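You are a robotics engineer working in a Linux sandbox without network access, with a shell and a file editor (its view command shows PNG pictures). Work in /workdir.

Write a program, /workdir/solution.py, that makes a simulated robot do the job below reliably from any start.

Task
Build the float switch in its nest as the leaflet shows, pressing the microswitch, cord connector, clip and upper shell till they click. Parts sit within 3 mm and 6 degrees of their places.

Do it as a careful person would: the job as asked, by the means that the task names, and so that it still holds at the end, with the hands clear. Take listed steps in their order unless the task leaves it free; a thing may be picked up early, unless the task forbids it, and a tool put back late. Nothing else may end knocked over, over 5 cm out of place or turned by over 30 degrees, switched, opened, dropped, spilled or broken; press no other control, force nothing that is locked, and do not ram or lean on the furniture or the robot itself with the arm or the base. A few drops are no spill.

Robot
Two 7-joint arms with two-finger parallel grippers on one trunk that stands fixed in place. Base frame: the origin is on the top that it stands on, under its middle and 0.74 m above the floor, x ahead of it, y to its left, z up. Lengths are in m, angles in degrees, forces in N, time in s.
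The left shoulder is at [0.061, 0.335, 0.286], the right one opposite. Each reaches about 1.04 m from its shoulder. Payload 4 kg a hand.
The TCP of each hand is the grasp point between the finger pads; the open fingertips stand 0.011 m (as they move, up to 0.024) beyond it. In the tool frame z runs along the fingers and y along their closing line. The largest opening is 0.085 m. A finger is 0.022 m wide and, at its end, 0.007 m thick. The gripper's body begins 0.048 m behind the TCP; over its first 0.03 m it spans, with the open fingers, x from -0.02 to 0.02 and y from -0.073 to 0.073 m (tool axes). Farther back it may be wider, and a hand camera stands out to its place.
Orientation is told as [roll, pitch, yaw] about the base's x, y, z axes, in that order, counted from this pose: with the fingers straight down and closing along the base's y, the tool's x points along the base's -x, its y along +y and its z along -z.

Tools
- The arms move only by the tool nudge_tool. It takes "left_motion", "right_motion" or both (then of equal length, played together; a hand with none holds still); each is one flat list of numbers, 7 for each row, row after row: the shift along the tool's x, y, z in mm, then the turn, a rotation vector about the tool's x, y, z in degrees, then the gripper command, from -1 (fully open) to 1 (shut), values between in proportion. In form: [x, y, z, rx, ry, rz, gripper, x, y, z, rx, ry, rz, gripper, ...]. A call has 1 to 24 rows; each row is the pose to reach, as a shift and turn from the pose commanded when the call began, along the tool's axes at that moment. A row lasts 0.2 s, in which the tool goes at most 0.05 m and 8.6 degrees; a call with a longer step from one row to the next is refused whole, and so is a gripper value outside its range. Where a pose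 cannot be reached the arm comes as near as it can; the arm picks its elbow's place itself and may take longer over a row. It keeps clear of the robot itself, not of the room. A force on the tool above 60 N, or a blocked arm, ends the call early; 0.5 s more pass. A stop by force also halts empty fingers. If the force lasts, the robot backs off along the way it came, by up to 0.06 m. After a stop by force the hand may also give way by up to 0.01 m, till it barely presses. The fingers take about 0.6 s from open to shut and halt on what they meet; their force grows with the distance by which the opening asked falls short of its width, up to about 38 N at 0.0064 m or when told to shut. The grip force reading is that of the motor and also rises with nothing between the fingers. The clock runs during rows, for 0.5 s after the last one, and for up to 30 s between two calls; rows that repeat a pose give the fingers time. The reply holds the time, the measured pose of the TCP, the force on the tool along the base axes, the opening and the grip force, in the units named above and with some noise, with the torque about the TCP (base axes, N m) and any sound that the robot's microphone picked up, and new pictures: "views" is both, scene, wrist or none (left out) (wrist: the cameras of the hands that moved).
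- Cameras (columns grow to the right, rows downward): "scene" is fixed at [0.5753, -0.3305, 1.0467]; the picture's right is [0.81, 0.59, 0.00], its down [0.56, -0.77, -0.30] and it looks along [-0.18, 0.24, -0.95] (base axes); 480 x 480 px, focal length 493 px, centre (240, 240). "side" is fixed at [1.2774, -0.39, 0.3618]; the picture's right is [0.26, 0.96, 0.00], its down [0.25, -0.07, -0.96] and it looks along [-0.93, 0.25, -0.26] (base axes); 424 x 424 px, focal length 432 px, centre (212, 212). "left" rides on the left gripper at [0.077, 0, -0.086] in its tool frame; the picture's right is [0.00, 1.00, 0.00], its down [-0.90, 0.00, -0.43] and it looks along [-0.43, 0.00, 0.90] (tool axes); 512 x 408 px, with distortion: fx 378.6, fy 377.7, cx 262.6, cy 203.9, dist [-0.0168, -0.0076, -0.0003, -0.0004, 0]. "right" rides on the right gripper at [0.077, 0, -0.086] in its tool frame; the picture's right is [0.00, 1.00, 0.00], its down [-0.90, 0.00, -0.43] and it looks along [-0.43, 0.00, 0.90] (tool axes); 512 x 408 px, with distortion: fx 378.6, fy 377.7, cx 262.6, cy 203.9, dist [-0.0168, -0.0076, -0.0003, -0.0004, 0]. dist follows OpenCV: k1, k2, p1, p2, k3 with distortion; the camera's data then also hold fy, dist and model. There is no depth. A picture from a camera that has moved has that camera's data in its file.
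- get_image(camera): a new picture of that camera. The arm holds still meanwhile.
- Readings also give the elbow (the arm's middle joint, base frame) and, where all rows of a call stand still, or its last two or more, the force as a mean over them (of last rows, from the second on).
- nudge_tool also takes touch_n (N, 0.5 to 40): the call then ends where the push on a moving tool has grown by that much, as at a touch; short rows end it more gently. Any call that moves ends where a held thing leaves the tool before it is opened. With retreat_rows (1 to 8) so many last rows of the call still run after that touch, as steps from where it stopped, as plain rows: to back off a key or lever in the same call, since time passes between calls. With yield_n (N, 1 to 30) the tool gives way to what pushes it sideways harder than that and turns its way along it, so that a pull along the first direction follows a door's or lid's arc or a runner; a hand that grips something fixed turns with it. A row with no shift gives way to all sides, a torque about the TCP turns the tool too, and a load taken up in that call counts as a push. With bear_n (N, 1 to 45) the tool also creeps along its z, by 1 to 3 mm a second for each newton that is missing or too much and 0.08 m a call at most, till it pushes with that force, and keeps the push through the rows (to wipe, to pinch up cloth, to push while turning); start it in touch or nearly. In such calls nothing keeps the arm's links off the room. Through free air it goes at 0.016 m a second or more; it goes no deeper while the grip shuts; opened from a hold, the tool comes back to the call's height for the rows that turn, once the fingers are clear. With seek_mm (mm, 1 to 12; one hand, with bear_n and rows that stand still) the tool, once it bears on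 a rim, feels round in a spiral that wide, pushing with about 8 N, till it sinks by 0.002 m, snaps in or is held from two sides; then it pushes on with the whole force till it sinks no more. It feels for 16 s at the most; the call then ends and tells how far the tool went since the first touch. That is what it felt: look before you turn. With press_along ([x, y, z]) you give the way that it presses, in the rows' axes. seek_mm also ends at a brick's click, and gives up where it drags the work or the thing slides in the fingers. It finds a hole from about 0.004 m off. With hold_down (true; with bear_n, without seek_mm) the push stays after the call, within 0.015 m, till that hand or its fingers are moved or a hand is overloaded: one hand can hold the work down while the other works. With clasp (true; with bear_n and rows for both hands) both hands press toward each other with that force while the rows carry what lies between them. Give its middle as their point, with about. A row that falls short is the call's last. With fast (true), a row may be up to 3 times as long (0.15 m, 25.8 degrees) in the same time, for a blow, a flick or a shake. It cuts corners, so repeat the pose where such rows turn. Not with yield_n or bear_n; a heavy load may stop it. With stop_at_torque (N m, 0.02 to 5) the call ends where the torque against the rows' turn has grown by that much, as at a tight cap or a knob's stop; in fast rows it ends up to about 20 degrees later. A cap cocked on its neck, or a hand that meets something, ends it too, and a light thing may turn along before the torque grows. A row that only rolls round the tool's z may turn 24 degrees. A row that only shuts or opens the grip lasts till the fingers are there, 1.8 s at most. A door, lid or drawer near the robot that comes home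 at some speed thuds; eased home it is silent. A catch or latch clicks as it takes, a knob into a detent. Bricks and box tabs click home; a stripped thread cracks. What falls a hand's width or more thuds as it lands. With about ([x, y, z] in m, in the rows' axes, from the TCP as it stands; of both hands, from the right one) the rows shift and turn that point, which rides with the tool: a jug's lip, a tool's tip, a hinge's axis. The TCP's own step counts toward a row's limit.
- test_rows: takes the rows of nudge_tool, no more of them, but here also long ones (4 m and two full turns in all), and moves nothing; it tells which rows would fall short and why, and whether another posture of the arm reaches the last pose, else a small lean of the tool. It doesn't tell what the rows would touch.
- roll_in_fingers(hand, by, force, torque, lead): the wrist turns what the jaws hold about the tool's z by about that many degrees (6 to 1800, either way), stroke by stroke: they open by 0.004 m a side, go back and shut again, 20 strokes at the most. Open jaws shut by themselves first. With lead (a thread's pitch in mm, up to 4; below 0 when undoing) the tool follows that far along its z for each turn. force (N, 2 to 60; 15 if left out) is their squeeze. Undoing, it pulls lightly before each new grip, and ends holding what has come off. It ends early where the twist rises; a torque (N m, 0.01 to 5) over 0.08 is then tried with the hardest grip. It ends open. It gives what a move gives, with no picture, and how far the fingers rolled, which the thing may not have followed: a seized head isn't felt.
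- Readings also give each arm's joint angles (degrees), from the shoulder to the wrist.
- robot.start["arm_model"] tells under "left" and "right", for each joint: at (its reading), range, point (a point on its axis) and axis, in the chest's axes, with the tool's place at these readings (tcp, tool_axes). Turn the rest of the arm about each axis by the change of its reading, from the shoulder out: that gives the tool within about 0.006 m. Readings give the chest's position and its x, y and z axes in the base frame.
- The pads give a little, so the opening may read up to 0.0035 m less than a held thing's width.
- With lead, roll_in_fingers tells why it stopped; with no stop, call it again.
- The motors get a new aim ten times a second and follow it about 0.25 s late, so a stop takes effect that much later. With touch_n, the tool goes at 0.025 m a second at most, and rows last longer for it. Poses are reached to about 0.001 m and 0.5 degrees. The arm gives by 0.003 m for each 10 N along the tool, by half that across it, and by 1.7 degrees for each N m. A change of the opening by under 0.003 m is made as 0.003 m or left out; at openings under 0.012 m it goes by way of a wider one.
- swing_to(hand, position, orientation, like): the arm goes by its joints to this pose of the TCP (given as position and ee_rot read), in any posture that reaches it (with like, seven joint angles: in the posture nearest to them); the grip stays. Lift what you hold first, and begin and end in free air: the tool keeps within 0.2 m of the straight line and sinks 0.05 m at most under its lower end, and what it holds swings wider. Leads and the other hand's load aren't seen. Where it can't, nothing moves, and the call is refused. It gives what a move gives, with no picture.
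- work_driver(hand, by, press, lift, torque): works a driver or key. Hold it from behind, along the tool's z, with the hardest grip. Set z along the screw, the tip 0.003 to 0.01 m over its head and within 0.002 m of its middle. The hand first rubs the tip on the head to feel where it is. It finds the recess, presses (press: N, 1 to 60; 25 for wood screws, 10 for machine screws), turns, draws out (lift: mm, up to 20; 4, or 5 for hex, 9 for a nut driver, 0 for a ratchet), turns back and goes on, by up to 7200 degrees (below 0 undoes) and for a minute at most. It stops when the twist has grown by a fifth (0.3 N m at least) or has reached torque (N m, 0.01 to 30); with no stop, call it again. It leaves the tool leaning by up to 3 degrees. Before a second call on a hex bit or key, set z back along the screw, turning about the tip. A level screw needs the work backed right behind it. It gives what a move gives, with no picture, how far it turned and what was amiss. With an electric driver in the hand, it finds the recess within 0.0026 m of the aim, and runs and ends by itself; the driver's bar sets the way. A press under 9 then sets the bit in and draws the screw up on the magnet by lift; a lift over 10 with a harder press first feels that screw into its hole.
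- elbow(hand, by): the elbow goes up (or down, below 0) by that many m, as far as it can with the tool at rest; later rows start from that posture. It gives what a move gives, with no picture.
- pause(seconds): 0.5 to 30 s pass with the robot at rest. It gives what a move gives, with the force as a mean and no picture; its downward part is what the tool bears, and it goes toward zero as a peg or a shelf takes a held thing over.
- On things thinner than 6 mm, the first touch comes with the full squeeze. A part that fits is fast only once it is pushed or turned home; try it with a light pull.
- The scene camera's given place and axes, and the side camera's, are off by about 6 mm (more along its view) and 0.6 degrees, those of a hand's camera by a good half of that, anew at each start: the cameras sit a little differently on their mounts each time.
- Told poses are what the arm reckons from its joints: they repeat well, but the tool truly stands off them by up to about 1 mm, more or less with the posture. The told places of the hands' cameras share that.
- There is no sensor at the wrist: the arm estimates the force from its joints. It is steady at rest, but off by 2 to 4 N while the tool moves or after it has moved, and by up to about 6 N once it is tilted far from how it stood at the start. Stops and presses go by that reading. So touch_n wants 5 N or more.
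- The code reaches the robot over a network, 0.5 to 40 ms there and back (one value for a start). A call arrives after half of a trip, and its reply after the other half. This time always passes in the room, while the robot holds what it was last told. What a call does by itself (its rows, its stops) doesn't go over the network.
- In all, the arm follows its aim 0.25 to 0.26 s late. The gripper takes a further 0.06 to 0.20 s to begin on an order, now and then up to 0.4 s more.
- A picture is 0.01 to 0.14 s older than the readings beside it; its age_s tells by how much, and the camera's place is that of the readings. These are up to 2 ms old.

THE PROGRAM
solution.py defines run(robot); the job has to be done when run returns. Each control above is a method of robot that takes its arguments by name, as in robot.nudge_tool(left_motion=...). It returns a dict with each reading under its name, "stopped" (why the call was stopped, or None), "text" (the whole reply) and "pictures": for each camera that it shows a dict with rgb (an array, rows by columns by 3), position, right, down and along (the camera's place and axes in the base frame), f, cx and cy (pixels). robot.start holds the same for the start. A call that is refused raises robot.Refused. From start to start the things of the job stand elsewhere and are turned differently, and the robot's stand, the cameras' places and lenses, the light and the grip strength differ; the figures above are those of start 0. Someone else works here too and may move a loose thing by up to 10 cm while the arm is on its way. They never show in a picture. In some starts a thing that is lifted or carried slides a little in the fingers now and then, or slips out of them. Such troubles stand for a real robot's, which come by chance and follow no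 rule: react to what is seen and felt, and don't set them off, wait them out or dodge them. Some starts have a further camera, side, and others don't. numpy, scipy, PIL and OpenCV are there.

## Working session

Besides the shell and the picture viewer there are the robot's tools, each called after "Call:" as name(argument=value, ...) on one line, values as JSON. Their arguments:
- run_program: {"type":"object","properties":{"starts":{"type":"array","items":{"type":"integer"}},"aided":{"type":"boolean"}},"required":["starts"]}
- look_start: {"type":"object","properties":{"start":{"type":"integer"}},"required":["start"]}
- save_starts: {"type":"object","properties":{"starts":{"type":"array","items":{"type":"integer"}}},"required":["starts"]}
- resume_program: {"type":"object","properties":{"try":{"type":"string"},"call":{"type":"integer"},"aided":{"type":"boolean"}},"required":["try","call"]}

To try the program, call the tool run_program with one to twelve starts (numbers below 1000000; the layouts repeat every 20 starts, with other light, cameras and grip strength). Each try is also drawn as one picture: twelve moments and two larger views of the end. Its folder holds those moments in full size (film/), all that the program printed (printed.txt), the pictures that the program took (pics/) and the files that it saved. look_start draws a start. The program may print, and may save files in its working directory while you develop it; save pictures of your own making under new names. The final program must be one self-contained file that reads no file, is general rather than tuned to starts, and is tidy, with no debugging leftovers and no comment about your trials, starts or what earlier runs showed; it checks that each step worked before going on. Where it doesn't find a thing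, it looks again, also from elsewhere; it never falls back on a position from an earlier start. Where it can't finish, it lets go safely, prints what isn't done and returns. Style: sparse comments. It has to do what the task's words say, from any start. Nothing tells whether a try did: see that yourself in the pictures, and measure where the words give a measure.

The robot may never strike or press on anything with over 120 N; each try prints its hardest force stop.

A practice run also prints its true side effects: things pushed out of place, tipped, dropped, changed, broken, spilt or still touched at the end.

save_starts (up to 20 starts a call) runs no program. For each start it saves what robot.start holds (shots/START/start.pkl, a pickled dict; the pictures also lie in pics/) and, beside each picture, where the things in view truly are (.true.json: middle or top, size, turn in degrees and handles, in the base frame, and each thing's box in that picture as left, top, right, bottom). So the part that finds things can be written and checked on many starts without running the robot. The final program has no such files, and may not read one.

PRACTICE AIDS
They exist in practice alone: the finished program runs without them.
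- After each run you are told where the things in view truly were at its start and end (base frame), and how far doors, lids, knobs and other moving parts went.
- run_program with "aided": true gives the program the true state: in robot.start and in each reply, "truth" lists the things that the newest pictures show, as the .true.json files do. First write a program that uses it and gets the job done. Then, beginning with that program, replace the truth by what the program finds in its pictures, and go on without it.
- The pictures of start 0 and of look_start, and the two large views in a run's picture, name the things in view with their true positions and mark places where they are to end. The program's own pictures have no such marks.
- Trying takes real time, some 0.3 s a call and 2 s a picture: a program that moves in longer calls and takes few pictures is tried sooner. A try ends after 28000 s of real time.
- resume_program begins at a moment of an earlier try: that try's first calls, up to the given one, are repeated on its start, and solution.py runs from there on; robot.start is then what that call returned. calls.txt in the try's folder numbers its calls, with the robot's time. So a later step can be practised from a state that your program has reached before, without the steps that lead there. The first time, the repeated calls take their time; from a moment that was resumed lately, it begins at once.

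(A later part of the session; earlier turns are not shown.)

```bash
cd /workdir && grep -n "===== upper" -A150 runs/037_start62/notes.txt | cut -c1-200 | head -150
```

```text
177:===== upper shell 310.5 223
178-recognise upper shell 0.647 (701.6 -53.2 -0.6 | -0.0 0.0 20.9) colour 1.76
179-grasp (0, 0) True right width 0.057 lie None
180-track (703.9 -52.4 -2.4 | -0.0 0.0 20.6) 0.886
181-track (704.2 -52.6 -3.1 | -0.0 0.0 20.5) 0.916
182-gripped (703.8 -51.5 -3.0 | -0.0 -0.2 20.1) 0.866 width 0.057 in hand (-1.5 -0.1 0.1 | 0.1 -0.2 -0.4)
183-in hand (0.2 -0.1 -0.5 | 0.0 -0.0 -0.1) kept 0.828 free 0.922 px 0.798 0.057
184-in hand (0.4 -0.2 -0.4 | 0.0 -0.7 -0.3) kept 0.721 free 0.839 px 0.865 0.057
185-nest moved (3.8 0.3 -2.8 | 0.0 0.0 0.2) 0.57 / lower shell (0.4 0.3 0.0 | -0.0 0.0 0.1) 0.27 / ball cage (1.1 0.1 0.0 | -0.0 0.0 -0.4) 0.26
186-hover error (-3.2 0.1 59.5 | -0.2 -0.0 -0.3)
187-in hand (-0.2 -0.1 -0.3 | 0.0 -0.1 -0.2) kept 0.728 free 0.853 px 0.85 0.057
188-nest moved (-0.1 -0.1 -1.1 | -0.0 0.0 -0.2) 0.57 / lower shell (-0.0 0.0 -0.0 | 0.0 -0.0 0.2) 0.31 / ball cage (0.6 0.2 0.0 | 0.0 0.0 -0.5) 0.20
189-hover error (1.6 0.7 26.6 | -0.2 -0.0 -0.0)
190-   [nudge_tool t=347.4] stopped in row 14 (right hand): the force on the tool changed by as much as was asked; the commanded pose now lies on the row's line, as far along as the tool got
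191-in hand (-0.7 -0.1 -1.3 | -0.0 2.6 -0.1) kept 0.531 free 0.833 px 1.838 0.057
192-SLID (-0.7 -0.1 -1.3 | -0.0 2.6 -0.1) kept 0.531 free 0.833 px 1.838 
193-down (0.3 -0.1 16.1 | -0.3 2.7 -0.1) [-0.3 -1.3  1.3] proud 18.57
194-in hand (0.1 -0.0 -0.0 | 0.0 0.3 -0.2) kept 0.766 free 0.81 px 0.556 0.057
195-nest moved (-0.5 -0.3 0.2 | 0.0 -0.0 0.0) 0.72 / lower shell (-0.1 0.1 -0.0 | 0.0 -0.0 0.2) 0.63 / ball cage (0.4 0.2 0.0 | 0.0 -0.0 -0.5) 0.25
196-hover error (2.1 1.2 28.0 | -0.2 2.6 -0.3)
197-in hand (0.1 -0.1 -0.0 | 0.0 0.1 -0.2) kept 0.806 free 0.825 px 0.281 0.057
198-nest moved (0.1 0.1 0.0 | 0.0 -0.0 0.0) 0.75 / lower shell (-0.1 0.1 0.0 | -0.0 0.0 0.1) 0.60 / ball cage (0.5 0.3 -0.0 | 0.0 -0.0 -0.5) 0.12
199-hover error (2.0 0.7 25.1 | 0.1 -0.3 -0.2)
200-   [nudge_tool t=354.8] stopped in row 14 (right hand): the force on the tool changed by as much as was asked; the commanded pose now lies on the row's line, as far along as the tool got
201-in hand (-0.4 -0.0 -1.0 | -0.0 2.8 -0.1) kept 0.583 free 0.856 px 1.656 0.057
202-SLID (-0.4 -0.0 -1.0 | -0.0 2.8 -0.1) kept 0.583 free 0.856 px 1.656 
203-down (1.0 0.1 15.8 | 0.1 2.7 -0.2) [ 0.7 -0.1  1.7] proud 18.161
204-in hand (0.3 -0.1 -0.1 | 0.0 0.0 -0.2) kept 0.738 free 0.777 px 0.628 0.057
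205-nest moved (-0.2 -0.2 -0.0 | 0.0 -0.0 -0.0) 0.76 / lower shell (-0.1 0.0 0.0 | 0.0 0.0 0.1) 0.63 / ball cage (0.4 0.3 0.0 | -0.0 -0.0 -0.5) 0.36
206-hover error (1.2 1.4 28.4 | 0.1 2.6 -0.2)
207-in hand (0.2 -0.1 -0.0 | 0.0 0.2 -0.2) kept 0.767 free 0.821 px 0.733 0.057
208-nest moved (0.3 0.1 -0.1 | 0.0 -0.0 -0.0) 0.76 / lower shell (-0.1 -0.1 0.0 | 0.0 0.0 0.1) 0.54 / ball cage (0.4 0.4 -0.0 | -0.0 -0.0 -0.5) 0.26
209-hover error (1.6 0.5 25.5 | 0.0 0.0 -0.2)
210-   [nudge_tool t=362.2] stopped in row 14 (right hand): the force on the tool changed by as much as was asked; the commanded pose now lies on the row's line, as far along as the tool got
211-in hand (-0.5 -0.0 -0.8 | -0.0 2.7 -0.1) kept 0.601 free 0.86 px 1.615 0.057
212-SLID (-0.5 -0.0 -0.8 | -0.0 2.7 -0.1) kept 0.601 free 0.86 px 1.615 
213-down (0.6 0.5 15.8 | -0.1 2.8 -0.2) [ 0.3 -1.3  0.7] proud 18.27
214-in hand (0.3 -0.0 -0.1 | 0.0 -0.0 -0.1) kept 0.798 free 0.852 px 0.678 0.057
215-nest moved (-0.1 0.0 0.0 | 0.0 -0.0 0.0) 0.75 / lower shell (-0.2 -0.1 0.0 | 0.0 -0.0 -0.0) 0.57 / ball cage (0.4 0.5 0.0 | -0.0 -0.0 -0.6) 0.38
216-hover error (2.8 0.6 28.5 | 0.0 2.7 -0.2)
217-in hand (0.3 -0.0 -0.0 | 0.0 0.1 -0.1) kept 0.77 free 0.814 px 0.739 0.057
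218-nest moved (0.4 0.0 0.1 | 0.0 -0.0 0.0) 0.76 / lower shell (-0.3 -0.0 0.0 | -0.0 -0.0 -0.0) 0.56 / ball cage (0.0 0.4 -0.0 | 0.0 -0.0 -0.6) 0.49
219-hover error (2.6 0.9 25.5 | 0.1 0.3 -0.2)
220-   [nudge_tool t=371.6] stopped in row 24 (right hand): the force on the tool changed by as much as was asked; the commanded pose now lies on the row's line, as far along as the tool got
221-in hand (0.8 0.0 1.6 | 0.0 -4.1 -0.1) kept 0.543 free 0.836 px 3.292 0.057
222-SLID (0.8 0.0 1.6 | 0.0 -4.1 -0.1) kept 0.543 free 0.836 px 3.292 
223-down (2.1 0.4 8.8 | 0.1 -4.1 -0.3) [ 0.3 -0.6  2.8] proud 12.243
224-in hand (0.2 -0.1 0.0 | -0.0 -0.4 -0.1) kept 0.782 free 0.808 px 0.267 0.057
225-nest moved (-0.1 -0.2 0.1 | 0.0 -0.0 -0.0) 0.75 / lower shell (-0.2 0.2 0.0 | -0.0 0.0 -0.2) 0.53 / ball cage (-0.2 0.3 -0.0 | 0.0 -0.0 -0.6) 0.40
226-hover error (2.3 -0.0 27.3 | 0.1 -4.0 -0.2)
227-in hand (0.2 -0.0 -0.0 | -0.0 -0.4 -0.0) kept 0.796 free 0.817 px 0.248 0.057
228-nest moved (-0.1 0.2 -0.3 | 0.0 -0.0 0.0) 0.76 / lower shell (-0.2 0.3 0.0 | -0.0 0.0 -0.1) 0.59 / ball cage (-0.1 0.4 -0.0 | -0.0 -0.0 -0.5) 0.42
229-hover error (2.8 0.6 26.0 | 0.0 -0.0 -0.2)
230-   [nudge_tool t=378.9] stopped in row 13 (right hand): the force on the tool changed by as much as was asked; the commanded pose now lies on the row's line, as far along as the tool got
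231-in hand (-0.4 0.0 -1.0 | -0.1 2.2 0.1) kept 0.622 free 0.861 px 1.655 0.057
232-SLID (-0.4 0.0 -1.0 | -0.1 2.2 0.1) kept 0.622 free 0.861 px 1.655 
233-down (1.3 -0.4 16.1 | -0.1 2.2 0.0) [ 1.  -1.5  1.2] proud 18.025
234-in hand (0.2 -0.1 0.0 | 0.0 0.2 -0.1) kept 0.762 free 0.803 px 0.693 0.057
235-nest moved (-0.0 -0.1 0.0 | 0.0 -0.0 -0.0) 0.77 / lower shell (-0.2 0.3 0.0 | -0.0 0.0 -0.1) 0.61 / ball cage (-0.0 0.3 -0.0 | 0.0 -0.0 -0.5) 0.39
236-hover error (1.6 2.0 28.6 | -0.1 2.1 -0.0)
237-in hand (0.1 -0.1 0.0 | 0.0 0.3 -0.2) kept 0.77 free 0.824 px 0.66 0.057
238-nest moved (0.2 0.0 0.2 | 0.0 -0.0 0.0) 0.76 / lower shell (-0.3 0.3 0.0 | 0.0 0.0 -0.1) 0.54 / ball cage (-0.1 0.3 -0.0 | 0.0 -0.0 -0.6) 0.47
239-hover error (1.8 1.4 26.0 | 0.2 -0.1 -0.1)
240-   [nudge_tool t=388.2] stopped in row 24 (right hand): the force on the tool changed by as much as was asked; the commanded pose now lies on the row's line, as far along as the tool got
241-in hand (0.6 0.0 1.7 | 0.0 -3.8 -0.0) kept 0.572 free 0.863 px 3.095 0.057
242-SLID (0.6 0.0 1.7 | 0.0 -3.8 -0.0) kept 0.572 free 0.863 px 3.095 
243-down (2.1 0.6 9.0 | 0.3 -4.0 -0.0) [-1.1 -1.4  1.3] proud 12.515
244-in hand (0.2 -0.1 0.0 | -0.0 -0.6 -0.1) kept 0.791 free 0.832 px 0.328 0.057
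245-nest moved (-0.2 -0.1 0.1 | 0.0 -0.0 -0.0) 0.77 / lower shell (-0.2 0.3 0.0 | 0.0 0.0 -0.1) 0.56 / ball cage (-0.1 0.2 -0.0 | 0.0 -0.0 -0.6) 0.38
246-hover error (1.8 0.4 26.5 | 0.3 -3.9 -0.2)
247-in hand (0.1 -0.0 -0.0 | 0.0 -0.4 -0.1) kept 0.799 free 0.818 px 0.227 0.057
248-nest moved (-0.1 0.3 -0.5 | 0.0 -0.0 0.0) 0.77 / lower shell (-0.1 0.3 0.0 | -0.0 0.0 -0.0) 0.62 / ball cage (-0.1 0.3 -0.0 | -0.0 -0.0 -0.5) 0.37
249-hover error (2.5 0.8 25.0 | 0.1 -0.3 -0.2)
250-   [nudge_tool t=395.4] stopped in row 13 (right hand): the force on the tool changed by as much as was asked; the commanded pose now lies on the row's line, as far along as the tool got
251-in hand (-0.4 -0.0 -1.2 | -0.1 2.5 0.1) kept 0.577 free 0.813 px 1.818 0.057
252-SLID (-0.4 -0.0 -1.2 | -0.1 2.5 0.1) kept 0.577 free 0.813 px 1.818 
253-down (2.1 0.3 16.0 | -0.1 2.2 -0.1) [0.1 0.2 1.6] proud 17.953
254-in hand (0.2 -0.1 -0.0 | 0.0 0.2 -0.1) kept 0.79 free 0.826 px 0.668 0.057
255-nest moved (-0.1 -0.3 0.3 | 0.0 -0.0 0.0) 0.75 / lower shell (-0.0 0.3 0.0 | 0.0 0.0 -0.1) 0.63 / ball cage (-0.2 0.3 -0.0 | 0.0 -0.0 -0.6) 0.42
256-hover error (4.9 1.0 27.9 | -0.2 2.5 -0.0)
257-NOTE resync (-1.7 0.9 -0.0 | -0.1 -0.1 -0.0)
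258-in hand (0.1 -0.1 -0.0 | -0.0 0.1 -0.2) kept 0.805 free 0.829 px 0.389 0.057
259-nest moved (0.3 0.2 -0.2 | 0.0 -0.0 -0.0) 0.74 / lower shell (-0.0 0.2 0.0 | 0.0 0.0 -0.2) 0.62 / ball cage (-0.4 0.3 -0.0 | 0.0 -0.0 -0.6) 0.38
260-hover error (2.5 1.6 25.9 | 0.1 -0.1 0.0)
261-in hand (0.6 0.0 1.7 | 0.1 -3.9 0.0) kept 0.526 free 0.902 px 2.795 0.057
262-SLID (0.6 0.0 1.7 | 0.1 -3.9 0.0) kept 0.526 free 0.902 px 2.795 
263-down (0.7 -0.1 5.3 | 0.0 -4.2 0.0) [-2.4 -2.1  8.7] proud 8.81
264-TROUBLE the upper shell does not go in 407.7 295
265:===== upper shell 407.7 295
266-set down at (478.9 -198.4 0.0 | 0.0 0.0 -0.3)
267-in hand (0.6 -0.1 -0.1 | -0.0 -0.5 -0.1) kept 0.75 free 0.891 px 0.87 0.057
268-in hand (0.4 -0.0 -0.2 | 0.1 -0.6 -0.2) kept 0.823 free 0.887 px 0.556 0.057
269:===== upper shell 419.2 302
270-recognise upper shell 0.829 (480.0 -197.0 -2.4 | -0.0 0.0 -0.0) colour 0.599
271-grasp (0, 0) True left width 0.057 lie None
272-track (476.6 -197.6 -0.2 | 0.0 -0.0 -0.3) 0.865
273-track (476.4 -197.5 0.7 | 0.0 -0.0 -0.4) 0.921
274-gripped (476.6 -197.1 0.7 | 0.0 0.1 -0.8) 0.814 width 0.057 in hand (-0.0 -0.1 -0.2 | -0.0 0.3 -0.4)
275-in hand (0.6 -0.1 -0.2 | -0.0 -1.2 0.0) kept 0.783 free 0.86 px 0.721 0.057
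276-in hand (2.2 0.0 -0.8 | -0.0 0.1 0.4) kept 0.327 free 0.792 px 4.973 0.057
277-SLID (2.2 0.0 -0.8 | -0.0 0.1 0.4) kept 0.327 free 0.792 px 4.973 
278-nest moved (-3.8 -0.5 4.3 | 0.0 0.0 -0.2) 0.65 / lower shell (0.1 0.3 0.0 | -0.0 0.0 -0.2) 0.58 / ball cage (0.2 0.3 0.0 | -0.0 0.0 -0.6) 0.43
279-hover error (5.8 0.5 52.2 | -0.2 0.1 0.6)
280-in hand (-0.8 0.1 -0.1 | 0.0 0.6 0.3) kept 0.53 free 0.779 px 1.45 0.057
281-SLID (-0.8 0.1 -0.1 | 0.0 0.6 0.3) kept 0.53 free 0.779 px 1.45 
282-nest moved (-0.2 0.1 -0.0 | 0.0 0.0 0.1) 0.67 / lower shell (0.2 0.2 0.0 | 0.0 0.0 -0.2) 0.47 / ball cage (0.2 0.4 0.0 | -0.0 -0.0 -0.6) 0.06
283-hover error (-0.3 0.3 25.4 | -0.2 0.7 0.3)
284-in hand (-0.1 0.0 0.0 | 0.0 0.4 0.1) kept 0.745 free 0.752 px 0.193 0.057
285-nest moved (0.1 -0.0 -0.0 | 0.0 0.0 0.0) 0.67 / lower shell (0.3 0.1 0.0 | 0.0 0.0 -0.3) 0.47 / ball cage (0.1 0.4 0.0 | -0.0 -0.0 -0.6) 0.19
286-hover error (0.5 -0.5 25.4 | 0.2 0.1 -0.1)
287-in hand (-0.2 0.1 0.2 | 0.0 0.4 0.2) kept 0.847 free 0.875 px 0.421 0.057
288-down (0.2 -0.3 1.4 | 0.1 -0.3 -0.1) [-1.5  0.8  1.6] proud 1.694
289-nest moved (0.0 0.1 0.0 | -0.0 0.0 -0.0) 0.72 / lower shell (0.3 0.1 0.0 | 0.0 0.0 -0.3) 0.00 / ball cage (0.2 0.3 0.0 | 0.0 0.0 -0.6) 0.00
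290-built upper shell (0.6 -0.2 1.5 | 0.4 -0.6 0.4) 0.843 
291-   [nudge_tool t=468.9] stopped in row 13 (left hand): the force on the tool changed by as much as was asked; the commanded pose now lies on the row's line, as far along as the tool got
292-press touch (0.4 -0.2 -0.7 | -0.0 -0.3 0.0) [-0.6 -0.2  1. ]
293-push 0.01 [ 0.9 -0.9 13.4] (0.7 -0.2 -0.6 | 0.4 -0.7 -0.1)
294-push 0.013 [ 0.8 -1.  17.8] (1.0 0.0 -0.5 | 0.6 -0.8 -0.1)
295-push 0.016 [ 0.4 -0.9 21.8] (1.2 0.1 -0.3 | 0.7 -0.9 -0.1)
296-   [nudge_tool t=473.7] heard: snap
297-push 0.019 [ 0.8 -0.7 24.8] (0.8 0.2 0.7 | 0.8 -1.0 -0.1)
298-ALL DONE
299-END sim time 481.1 calls 340 real 455
```

```bash
cd /workdir && grep -n "===== cord" -A190 runs/037_start67/notes.txt | cut -c1-200 | head -190
```

```text
72:===== cord connector 151.8 94
73-recognise cord connector 0.556 (385.8 -235.6 0.0 | -0.0 -0.0 -69.0) colour 1.702
74-grasp (0, 0) True left width 0.016 lie None
75-track (385.1 -237.1 0.0 | -0.0 -0.0 -69.7) 0.621
76-track (384.9 -236.8 -0.0 | 0.0 -0.0 -69.8) 0.686
77-gripped (384.9 -237.0 -0.1 | 0.0 -0.1 -69.4) 0.627 width 0.016 in hand (-0.1 -0.0 -0.3 | -0.1 -0.1 0.1)
78-in hand (0.3 -0.0 0.3 | 0.0 -0.3 -0.0) kept 0.702 free 0.707 px 0.196 0.016
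79-in hand (0.8 -0.0 1.3 | -0.0 3.3 -0.1) kept 0.334 free 0.549 px 1.709 0.016
80-SLID (0.8 -0.0 1.3 | -0.0 3.3 -0.1) kept 0.334 free 0.549 px 1.709 
81-nest moved (1.2 -0.6 1.2 | 0.0 -0.0 -0.0) 0.69 / lower shell (-0.1 -0.2 -0.0 | -0.0 0.0 -0.2) 0.63
82-hover error (-0.6 0.7 47.2 | -0.2 3.2 0.1)
83-in hand (1.1 0.0 1.2 | -0.0 -0.2 0.1) kept 0.549 free 0.637 px 0.767 0.016
84-nest moved (0.0 0.3 -0.3 | -0.0 0.0 -0.0) 0.78 / lower shell (-0.2 -0.2 0.0 | -0.0 0.0 -0.2) 0.29
85-hover error (-0.7 -0.4 17.3 | -0.1 -0.0 0.2)
86-   [nudge_tool t=182.3] stopped in row 19 (left hand): the force on the tool changed by as much as was asked; the commanded pose now lies on the row's line, as far along as the tool got
87-in hand (0.8 0.0 1.2 | -0.0 0.9 0.1) kept 0.558 free 0.681 px 0.824 0.016
88-down (0.1 0.6 5.3 | -0.1 0.4 0.3) [ 1.  -0.5  1.7] proud 5.382
89-in hand (1.3 -0.0 1.2 | -0.0 -0.8 0.1) kept 0.558 free 0.634 px 1.014 0.016
90-nest moved (0.1 -0.2 0.2 | -0.0 0.0 0.0) 0.75 / lower shell (-0.1 -0.4 0.0 | 0.0 0.0 -0.2) 0.19
91-hover error (0.3 0.1 22.2 | 0.1 0.1 -0.1)
92-in hand (1.0 0.0 1.2 | -0.0 0.4 0.1) kept 0.557 free 0.661 px 0.776 0.016
93-nest moved (0.1 0.3 -0.3 | -0.0 0.0 -0.1) 0.73 / lower shell (-0.1 -0.1 0.0 | -0.0 0.0 -0.2) 0.14
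94-hover error (0.1 -0.3 17.2 | 0.2 0.1 -0.1)
95-   [nudge_tool t=189.9] stopped in row 18 (left hand): the force on the tool changed by as much as was asked; the commanded pose now lies on the row's line, as far along as the tool got
96-in hand (0.9 0.0 1.3 | -0.0 0.8 0.1) kept 0.56 free 0.701 px 0.811 0.016
97-down (0.4 0.2 5.2 | 0.1 0.6 0.0) [-0.9  0.3  2.1] proud 5.358
98-in hand (1.1 0.0 1.0 | -0.0 -0.8 0.0) kept 0.554 free 0.625 px 0.866 0.016
99-nest moved (0.1 -0.2 0.1 | -0.0 0.0 0.0) 0.73 / lower shell (-0.1 -0.0 -0.0 | -0.0 -0.0 -0.3) 0.15
100-hover error (0.3 0.2 21.7 | 0.1 -0.2 -0.1)
101-in hand (-0.6 -0.0 -2.2 | -0.0 -1.8 0.2) kept 0.535 free 0.653 px 3.407 0.016
102-nest moved (-0.2 0.0 0.0 | -0.0 0.0 -0.0) 0.77 / lower shell (-0.1 -0.5 0.0 | 0.0 0.0 -0.2) 0.19
103-hover error (1.2 -0.4 17.1 | 0.1 -0.2 -0.0)
104-NOTE resync (1.9 0.5 -0.1 | 0.1 0.2 -0.1)
105-   [nudge_tool t=197.8] stopped in row 19 (left hand): the force on the tool changed by as much as was asked; the commanded pose now lies on the row's line, as far along as the tool got
106-in hand (0.8 0.0 1.2 | -0.0 0.9 0.1) kept 0.549 free 0.676 px 0.806 0.016
107-down (-0.5 0.7 5.1 | -0.1 0.5 0.0) [-0.7  0.3  1.4] proud 5.22
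108-in hand (1.8 -0.0 1.3 | -0.0 -2.3 0.1) kept 0.466 free 0.598 px 1.458 0.016
109-nest moved (0.1 -0.0 -0.1 | 0.0 0.0 0.1) 0.72 / lower shell (-0.1 -0.2 0.0 | 0.0 0.0 -0.2) 0.04
110-hover error (0.5 0.3 22.1 | 0.0 0.2 -0.0)
111-in hand (1.1 0.0 1.2 | -0.0 -0.2 0.1) kept 0.551 free 0.634 px 0.81 0.016
112-nest moved (-0.1 0.1 0.1 | 0.0 0.0 -0.0) 0.77 / lower shell (-0.1 -0.2 0.0 | -0.0 0.0 -0.2) 0.00
113-hover error (-0.3 0.7 17.2 | 0.0 0.2 -0.0)
114-   [nudge_tool t=205.8] stopped in row 20 (left hand): the force on the tool changed by as much as was asked; the commanded pose now lies on the row's line, as far along as the tool got
115-in hand (0.7 0.0 1.2 | -0.0 1.1 0.1) kept 0.551 free 0.663 px 0.954 0.016
116-down (0.8 0.6 5.1 | 0.1 0.4 -0.0) [-1.1 -3.9 -0.4] proud 5.221
117-in hand (1.0 0.0 1.0 | -0.0 -0.5 -0.0) kept 0.5 free 0.571 px 0.725 0.016
118-nest moved (0.1 -0.1 0.2 | -0.0 0.0 -0.0) 0.74 / lower shell (-0.1 -0.2 0.0 | -0.0 0.0 -0.2) 0.13
119-hover error (-1.2 -0.3 21.4 | 0.0 0.4 -0.1)
120-in hand (1.0 0.0 1.3 | 0.0 0.2 -0.0) kept 0.51 free 0.608 px 0.79 0.016
121-nest moved (-0.2 0.1 -0.0 | -0.0 0.0 -0.0) 0.75 / lower shell (-0.1 -0.2 0.0 | -0.0 0.0 -0.2) 0.00
122-hover error (-0.2 0.6 18.2 | 0.1 0.3 -0.0)
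123-   [nudge_tool t=211.8] stopped in row 10 (left hand): the force on the tool changed by as much as was asked; the commanded pose now lies on the row's line, as far along as the tool got
124-in hand (1.0 0.0 1.4 | -0.0 0.8 0.0) kept 0.502 free 0.618 px 0.91 0.016
125-down (-0.2 -0.1 10.7 | -0.0 0.4 0.0) [-0.8  1.2  0.9] proud 10.789
126-in hand (0.9 0.0 1.0 | -0.0 -0.1 0.1) kept 0.473 free 0.549 px 0.72 0.016
127-nest moved (0.2 0.2 -0.0 | 0.0 0.0 -0.0) 0.74 / lower shell (-0.1 -0.2 0.0 | -0.0 -0.0 -0.3) 0.18
128-hover error (-0.7 1.4 22.3 | 0.1 0.3 -0.0)
129-in hand (1.1 0.0 1.3 | -0.0 0.1 0.1) kept 0.532 free 0.659 px 0.842 0.016
130-nest moved (-0.2 -0.4 -0.3 | 0.0 0.0 0.0) 0.73 / lower shell (-0.1 -0.4 0.0 | 0.0 0.0 -0.2) 0.09
131-hover error (-0.1 0.6 17.1 | 0.0 0.4 -0.1)
132-   [nudge_tool t=219.7] stopped in row 18 (left hand): the force on the tool changed by as much as was asked; the commanded pose now lies on the row's line, as far along as the tool got
133-in hand (0.7 0.0 1.1 | -0.0 1.1 0.1) kept 0.549 free 0.665 px 0.898 0.016
134-down (0.1 0.2 5.2 | 0.1 0.6 0.0) [-2.  -0.7  0.7] proud 5.359
135-in hand (1.3 -0.0 0.2 | -0.0 -0.7 0.2) kept 0.491 free 0.531 px 2.739 0.016
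136-nest moved (-0.1 -0.2 0.2 | -0.0 0.0 0.0) 0.72 / lower shell (-0.1 -0.2 0.0 | -0.0 0.0 -0.2) 0.41
137-hover error (-1.8 -0.6 22.2 | 0.1 0.5 -0.0)
138-in hand (1.2 0.0 1.5 | 0.0 0.3 0.0) kept 0.488 free 0.626 px 0.812 0.016
139-nest moved (-0.1 0.3 -0.1 | -0.0 0.0 -0.0) 0.74 / lower shell (-0.1 -0.2 0.0 | -0.0 0.0 -0.2) 0.00
140-hover error (0.1 0.8 17.7 | -0.0 -0.1 -0.0)
141-   [nudge_tool t=226.2] stopped in row 12 (left hand): the force on the tool changed by as much as was asked; the commanded pose now lies on the row's line, as far along as the tool got
142-in hand (0.7 -0.0 1.5 | -0.0 2.9 0.1) kept 0.488 free 0.675 px 1.544 0.016
143-SLID (0.7 -0.0 1.5 | -0.0 2.9 0.1) kept 0.488 free 0.675 px 1.544 
144-down (1.0 0.4 12.9 | -0.1 2.9 0.1) [-0.3 -0.4  0. ] proud 13.53
145-in hand (0.4 0.0 -0.2 | -0.0 -2.8 0.1) kept 0.486 free 0.601 px 1.157 0.016
146-nest moved (0.3 -0.2 -0.0 | -0.0 0.0 -0.0) 0.72 / lower shell (-0.1 -0.3 0.0 | -0.0 0.0 -0.2) 0.12
147-hover error (3.1 0.0 21.4 | -0.1 2.8 0.1)
148-in hand (0.4 0.0 0.1 | -0.0 -1.7 0.0) kept 0.614 free 0.638 px 0.551 0.016
149-nest moved (-0.0 0.2 0.2 | -0.0 0.0 0.0) 0.78 / lower shell (-0.1 -0.2 0.0 | -0.0 0.0 -0.2) 0.00
150-hover error (-0.4 0.2 17.4 | 0.1 0.2 0.1)
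151-   [nudge_tool t=232.6] stopped in row 11 (left hand): the force on the tool changed by as much as was asked; the commanded pose now lies on the row's line, as far along as the tool got
152-in hand (0.3 0.0 -0.1 | -0.0 -2.0 -0.1) kept 0.576 free 0.622 px 0.668 0.016
153-down (0.2 0.3 12.1 | 0.0 0.2 0.1) [ 0.4  0.  -1.4] proud 12.146
154-TROUBLE the cord connector does not go in 233.7 164
155:===== cord connector 233.7 164
156-set down at (302.0 -189.1 0.0 | 0.0 0.0 -90.1)
157-in hand (-0.6 0.0 -3.7 | -0.0 -6.9 -0.2) kept 0.487 free 0.715 px 5.46 0.016
158-SLID (-0.6 0.0 -3.7 | -0.0 -6.9 -0.2) kept 0.487 free 0.715 px 5.46 
159-in hand (-0.8 0.0 -0.4 | -0.0 2.1 -0.1) kept 0.639 free 0.675 px 0.682 0.016
160:===== cord connector 244.6 171
161-recognise cord connector 0.576 (302.5 -189.1 0.0 | 0.0 -0.0 -90.4) colour 0.093
162-grasp (0, 0) True left width 0.016 lie None
163-track (302.2 -189.0 0.1 | 0.0 -0.0 -90.5) 0.555
164-track (302.2 -189.0 -0.0 | 0.0 -0.0 -90.4) 0.591
165-gripped (302.1 -188.7 -0.0 | 0.0 -0.1 -90.3) 0.61 width 0.016 in hand (-1.0 0.1 -0.6 | -0.1 0.1 -0.1)
166-in hand (0.2 -0.0 -0.2 | 0.0 -0.3 -0.1) kept 0.656 free 0.674 px 0.248 0.016
167-in hand (0.5 -0.0 -0.5 | 0.0 -0.4 -0.1) kept 0.656 free 0.701 px 0.484 0.016
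168-nest moved (-0.7 -0.2 0.3 | 0.0 -0.0 -0.1) 0.86 / lower shell (-0.1 -0.1 0.0 | -0.0 -0.0 -0.3) 0.77
169-hover error (0.7 0.0 45.9 | 0.1 -0.1 0.2)
170-in hand (0.1 -0.0 -0.1 | 0.0 -0.1 -0.1) kept 0.667 free 0.676 px 0.124 0.016
171-nest moved (0.0 0.1 -0.5 | -0.0 -0.0 0.1) 0.91 / lower shell (-0.1 -0.1 0.1 | -0.0 -0.0 -0.3) 0.75
172-hover error (-1.2 -0.2 17.7 | 0.0 -0.0 0.2)
173-in hand (0.2 -0.0 -0.2 | 0.0 -0.3 0.0) kept 0.638 free 0.643 px 0.265 0.016
174-down (0.2 0.2 1.1 | -0.0 0.1 0.2) [-1.1 -0.4  0.8] proud 1.149
175-nest moved (0.1 -0.1 0.1 | -0.0 -0.0 -0.0) 0.91 / lower shell (-0.2 -0.2 0.0 | -0.0 -0.0 -0.4) 0.78
176-built cord connector (0.5 0.2 0.7 | -0.6 -1.2 0.2) 0.714 
177-   [nudge_tool t=283.5] stopped in row 10 (left hand): the force on the tool changed by as much as was asked; the commanded pose now lies on the row's line, as far along as the tool got
178-press touch (-0.6 0.3 -0.3 | -0.1 0.0 -0.0) [ 0.8  0.7 -0.5]
179-push 0.01 [ 0.1 -0.3 16.2] (-0.1 0.3 -0.1 | -0.4 -0.6 0.1)
180-push 0.013 [ 1.  -1.1 21. ] (0.4 -0.0 0.1 | -0.5 -0.8 0.1)
181-push 0.016 [ 1.6 -0.7 25.7] (0.6 -0.3 0.3 | -0.7 -1.0 0.1)
182-   [nudge_tool t=288.4] heard: snap
183-push 0.019 [ 0.7 -1.7 29.3] (0.2 -0.5 0.9 | -0.7 -1.2 0.1)
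184-===== ball cage 292.8 204
185-recognise ball cage 0.656 (170.2 -44.8 0.4 | 0.0 0.0 35.1) colour 0.122
186-recognise striker 0.765 (188.5 -110.3 -0.1 | -0.0 0.0 60.2) colour 0.87
187-grasp (0, 0) True left width 0.027 lie None
188-track (169.8 -44.5 0.6 | -0.0 0.0 35.1) 0.719
189-track (169.9 -44.6 0.3 | -0.0 -0.0 35.1) 0.646
190-gripped (169.6 -44.1 0.2 | -0.2 -0.1 35.2) 0.562 width 0.027 in hand (0.2 -0.0 -0.2 | -0.2 -0.1 -0.0)
191-in hand (0.0 -0.0 -0.0 | -0.0 -0.0 -0.0) kept 0.501 free 0.499 px 0.071 0.027
192-in hand (0.2 0.0 0.2 | 0.0 -0.3 -0.1) kept 0.602 free 0.601 px 0.188 0.027
193-nest moved (-0.1 -0.0 0.0 | 0.0 -0.0 -0.0) 0.82 / lower shell (-0.2 -0.2 0.0 | -0.0 0.0 -0.3) 0.67
194-hover error (-0.6 -0.0 42.4 | 0.0 -0.0 -0.1)
195-in hand (0.2 0.0 0.2 | 0.0 -0.3 -0.1) kept 0.598 free 0.602 px 0.202 0.027
196-nest moved (0.0 0.3 -0.2 | 0.0 -0.0 -0.0) 0.82 / lower shell (-0.1 -0.2 0.0 | -0.0 -0.0 -0.3) 0.63
197-hover error (-0.4 0.0 21.1 | 0.0 -0.0 -0.1)
198-   [nudge_tool t=325.5] stopped in row 24 (left hand): the force on the tool changed by as much as was asked; the commanded pose now lies on the row's line, as far along as the tool got
199-in hand (0.4 0.1 0.4 | 0.0 -0.4 -0.0) kept 0.644 free 0.637 px 0.331 0.027
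200-down (0.0 0.1 -0.2 | 0.0 -0.0 -0.1) [-0.7  0.7  1.3] proud -0.17
201-nest moved (0.1 -0.2 0.1 | 0.0 -0.0 -0.0) 0.84 / lower shell (-0.1 -0.2 -0.0 | -0.0 -0.0 -0.2) 0.68 / ball cage (0.0 0.4 0.0 | 0.0 0.0 -0.2) 0.70
202-built ball cage (0.2 0.4 0.5 | 0.0 0.0 -0.3) 0.716 
203-===== striker 328.0 226
204-recognise striker 0.681 (188.7 -110.3 -0.1 | 0.0 -0.0 60.5) colour 1.186
205-grasp (0, 0) True left width 0.018 lie None
206-track (188.6 -110.4 -0.1 | 0.0 -0.0 60.2) 0.805
207-track (188.5 -110.2 -0.3 | 0.0 -0.0 60.3) 0.711
208-gripped (188.9 -110.1 -0.3 | 0.0 -0.4 59.6) 0.711 width 0.018 in hand (-0.1 0.0 -0.1 | 0.3 -0.3 -0.7)
209-in hand (0.3 -0.0 -0.1 | -0.0 -0.4 0.1) kept 0.747 free 0.765 px 0.339 0.018
210-in hand (-0.8 0.1 0.4 | -0.0 1.9 0.1) kept 0.461 free 0.648 px 0.909 0.018
211-nest moved (-0.1 0.0 0.3 | -0.0 0.0 0.0) 0.83 / lower shell (-0.5 -0.2 -0.0 | -0.0 0.0 -0.2) 0.67 / ball cage (-0.1 0.4 0.0 | 0.0 -0.0 -0.2) 0.66
212-hover error (0.3 -0.1 35.9 | 0.0 -0.3 0.1)
213-in hand (-0.8 0.0 1.1 | 0.0 0.3 -0.1) kept 0.613 free 0.658 px 0.417 0.018
214-nest moved (0.0 -0.2 -0.4 | -0.0 -0.0 0.0) 0.83 / lower shell (-0.6 -0.3 0.0 | -0.0 0.0 -0.4) 0.69 / ball cage (-0.1 0.4 0.0 | 0.0 -0.0 -0.0) 0.63
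215-hover error (-1.6 -0.2 18.1 | 0.0 -0.2 0.0)
216-in hand (-0.4 -0.1 0.4 | -0.0 1.0 -0.1) kept 0.496 free 0.534 px 0.769 0.018
217-down (0.5 -0.0 -0.4 | 0.1 -0.2 0.0) [-0.3  0.9  5.1] proud -0.31
218-nest moved (0.2 -0.1 -0.0 | -0.0 0.0 -0.0) 0.83 / lower shell (-0.6 -0.2 -0.0 | 0.0 0.0 -0.3) 0.72 / ball cage (-0.0 0.4 0.0 | 0.0 -0.0 -0.2) 0.69
219-built striker (0.0 -0.7 0.7 | -0.4 -0.6 -0.2) 0.696 
220-===== steel ball 362.1 248
221-recognise steel ball 0.533 (422.7 35.7 -0.0 | 0.0 0.0 -2.0) colour 1.392
222-recognise upper shell 0.973 (434.2 -85.6 0.0 | -0.0 0.0 -114.1) colour 0.1
223-grasp (0, 0) True left width 0.019 lie None
224-track (422.9 36.0 -0.1 | 0.0 -0.0 98.6) 0.536
225-track (422.7 35.8 -0.1 | 0.0 -0.0 94.1) 0.515
226-gripped (422.8 35.8 -0.1 | 0.0 -0.0 100.0) 0.4 width 0.019 in hand (-0.5 -0.0 -0.5 | 0.0 -0.2 -0.0)
227-in hand (-0.6 -0.1 -0.5 | 0.0 -0.0 -0.0) kept 0.411 free 0.47 px 0.555 0.019
228-in hand (-0.0 0.1 -0.1 | -0.0 0.0 -0.0) kept 0.363 free 0.361 px 0.39 0.019
229-nest moved (0.1 0.1 0.8 | 0.0 -0.0 0.0) 0.74 / lower shell (-0.7 -0.2 -0.0 | -0.0 0.0 -0.3) 0.73 / ball cage (-0.1 0.4 0.0 | 0.0 -0.0 -0.2) 0.67
230-hover error (0.4 -0.4 47.6 | -0.1 -0.2 -0.1)
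231-in hand (0.1 0.1 -0.2 | 0.0 0.0 -0.0) kept 0.422 free 0.434 px 0.201 0.019
232-nest moved (-0.3 -0.1 -0.6 | 0.0 0.0 -0.0) 0.70 / lower shell (-0.8 -0.2 -0.0 | 0.0 0.0 -0.3) 0.66 / ball cage (-0.0 0.4 0.0 | 0.0 0.0 -0.1) 0.67
233-hover error (0.2 -0.4 23.1 | -0.1 -0.1 -0.2)
234-in hand (-0.6 -0.1 0.8 | 0.0 0.0 0.0) kept 0.406 free 0.436 px 0.392 0.019
235-down (-0.0 -0.4 7.6 | -0.1 -0.1 -0.1) [ 0.2 -1.2 -3. ] proud 7.616
236-nest moved (0.1 -0.2 0.0 | 0.0 0.0 -0.0) 0.72 / lower shell (-0.8 -0.2 -0.0 | -0.0 0.0 -0.3) 0.73 / ball cage (-0.0 0.4 0.0 | -0.0 -0.0 -0.2) 0.67
237-built steel ball (-0.1 -0.3 -0.1 | -1.1 0.3 -0.3) 0.659 
238-===== clip 386.9 270
239-guesses clip [5.2, 5.2, 4.8, 4.62, 4.62, 4.58, 4.52, 4.49]
240-astray clip score 3.815 share 0.219 [296.7 -39.2  31.5] yaw 88.014 lean 116.63 
241-astray took 15.551 views 296 298
242-guesses clip [8.06, 8.06, 6.21, 6.21, 6.01, 6.01, 5.38, 5.38]
243-astray clip score 17.99 share 0.633 [ 121.3 -172.5    7.9] yaw -156.098 lean 0.01 
244-astray took 3.605 views 302 304
245-grasp (0, 0) True left width 0.033 lie None
246-track (121.4 -172.7 0.3 | 0.0 0.0 -156.2) 0.736
247-track (121.1 -172.1 0.3 | 0.0 0.0 -156.1) 0.75
248-gripped (120.8 -171.9 0.2 | 0.2 -0.4 -156.2) 0.699 width 0.033 in hand (-0.1 0.1 -0.3 | 0.2 -0.5 -0.1)
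249-in hand (-0.2 -0.0 -0.2 | -0.0 0.0 0.0) kept 0.687 free 0.692 px 0.179 0.033
250-in hand (-0.2 -0.0 -0.3 | -0.0 0.3 0.1) kept 0.595 free 0.594 px 0.224 0.033
251-nest moved (0.2 0.3 -0.2 | 0.0 -0.0 0.0) 0.81 / lower shell (-0.2 -0.2 0.0 | -0.0 0.0 -0.3) 0.64 / ball cage (0.2 0.4 0.0 | -0.0 0.0 -0.3) 0.67
252-hover error (-0.6 -0.4 41.7 | 0.1 0.2 0.0)
253-in hand (0.2 -0.0 -2.2 | -0.0 -0.1 0.1) kept 0.338 free 0.623 px 5.395 0.033
254-SLID (0.2 -0.0 -2.2 | -0.0 -0.1 0.1) kept 0.338 free 0.623 px 5.395 
255-nest moved (-0.1 0.1 0.2 | 0.0 -0.0 0.0) 0.84 / lower shell (-0.2 -0.2 0.0 | -0.0 -0.0 -0.3) 0.58 / ball cage (0.2 0.3 0.0 | -0.0 -0.0 -0.3) 0.45
256-hover error (-0.0 -0.4 10.8 | 0.0 0.2 0.0)
257-in hand (-0.3 -0.0 -0.3 | -0.0 0.3 -0.0) kept 0.609 free 0.621 px 0.238 0.033
258-nest moved (-0.4 0.2 -0.2 | 0.0 -0.0 -0.0) 0.84 / lower shell (-0.2 -0.2 0.0 | -0.0 -0.0 -0.2) 0.59 / ball cage (0.2 0.3 0.0 | -0.0 -0.0 -0.3) 0.47
259-hover error (0.2 -0.2 13.2 | 0.1 0.1 -0.1)
260-in hand (-0.2 0.0 -0.3 | -0.0 -0.0 -0.1) kept 0.628 free 0.637 px 0.323 0.033
261-down (0.3 -0.2 1.3 | 0.0 0.1 -0.1) [-1.7 -0.4  3. ] proud 1.341
```

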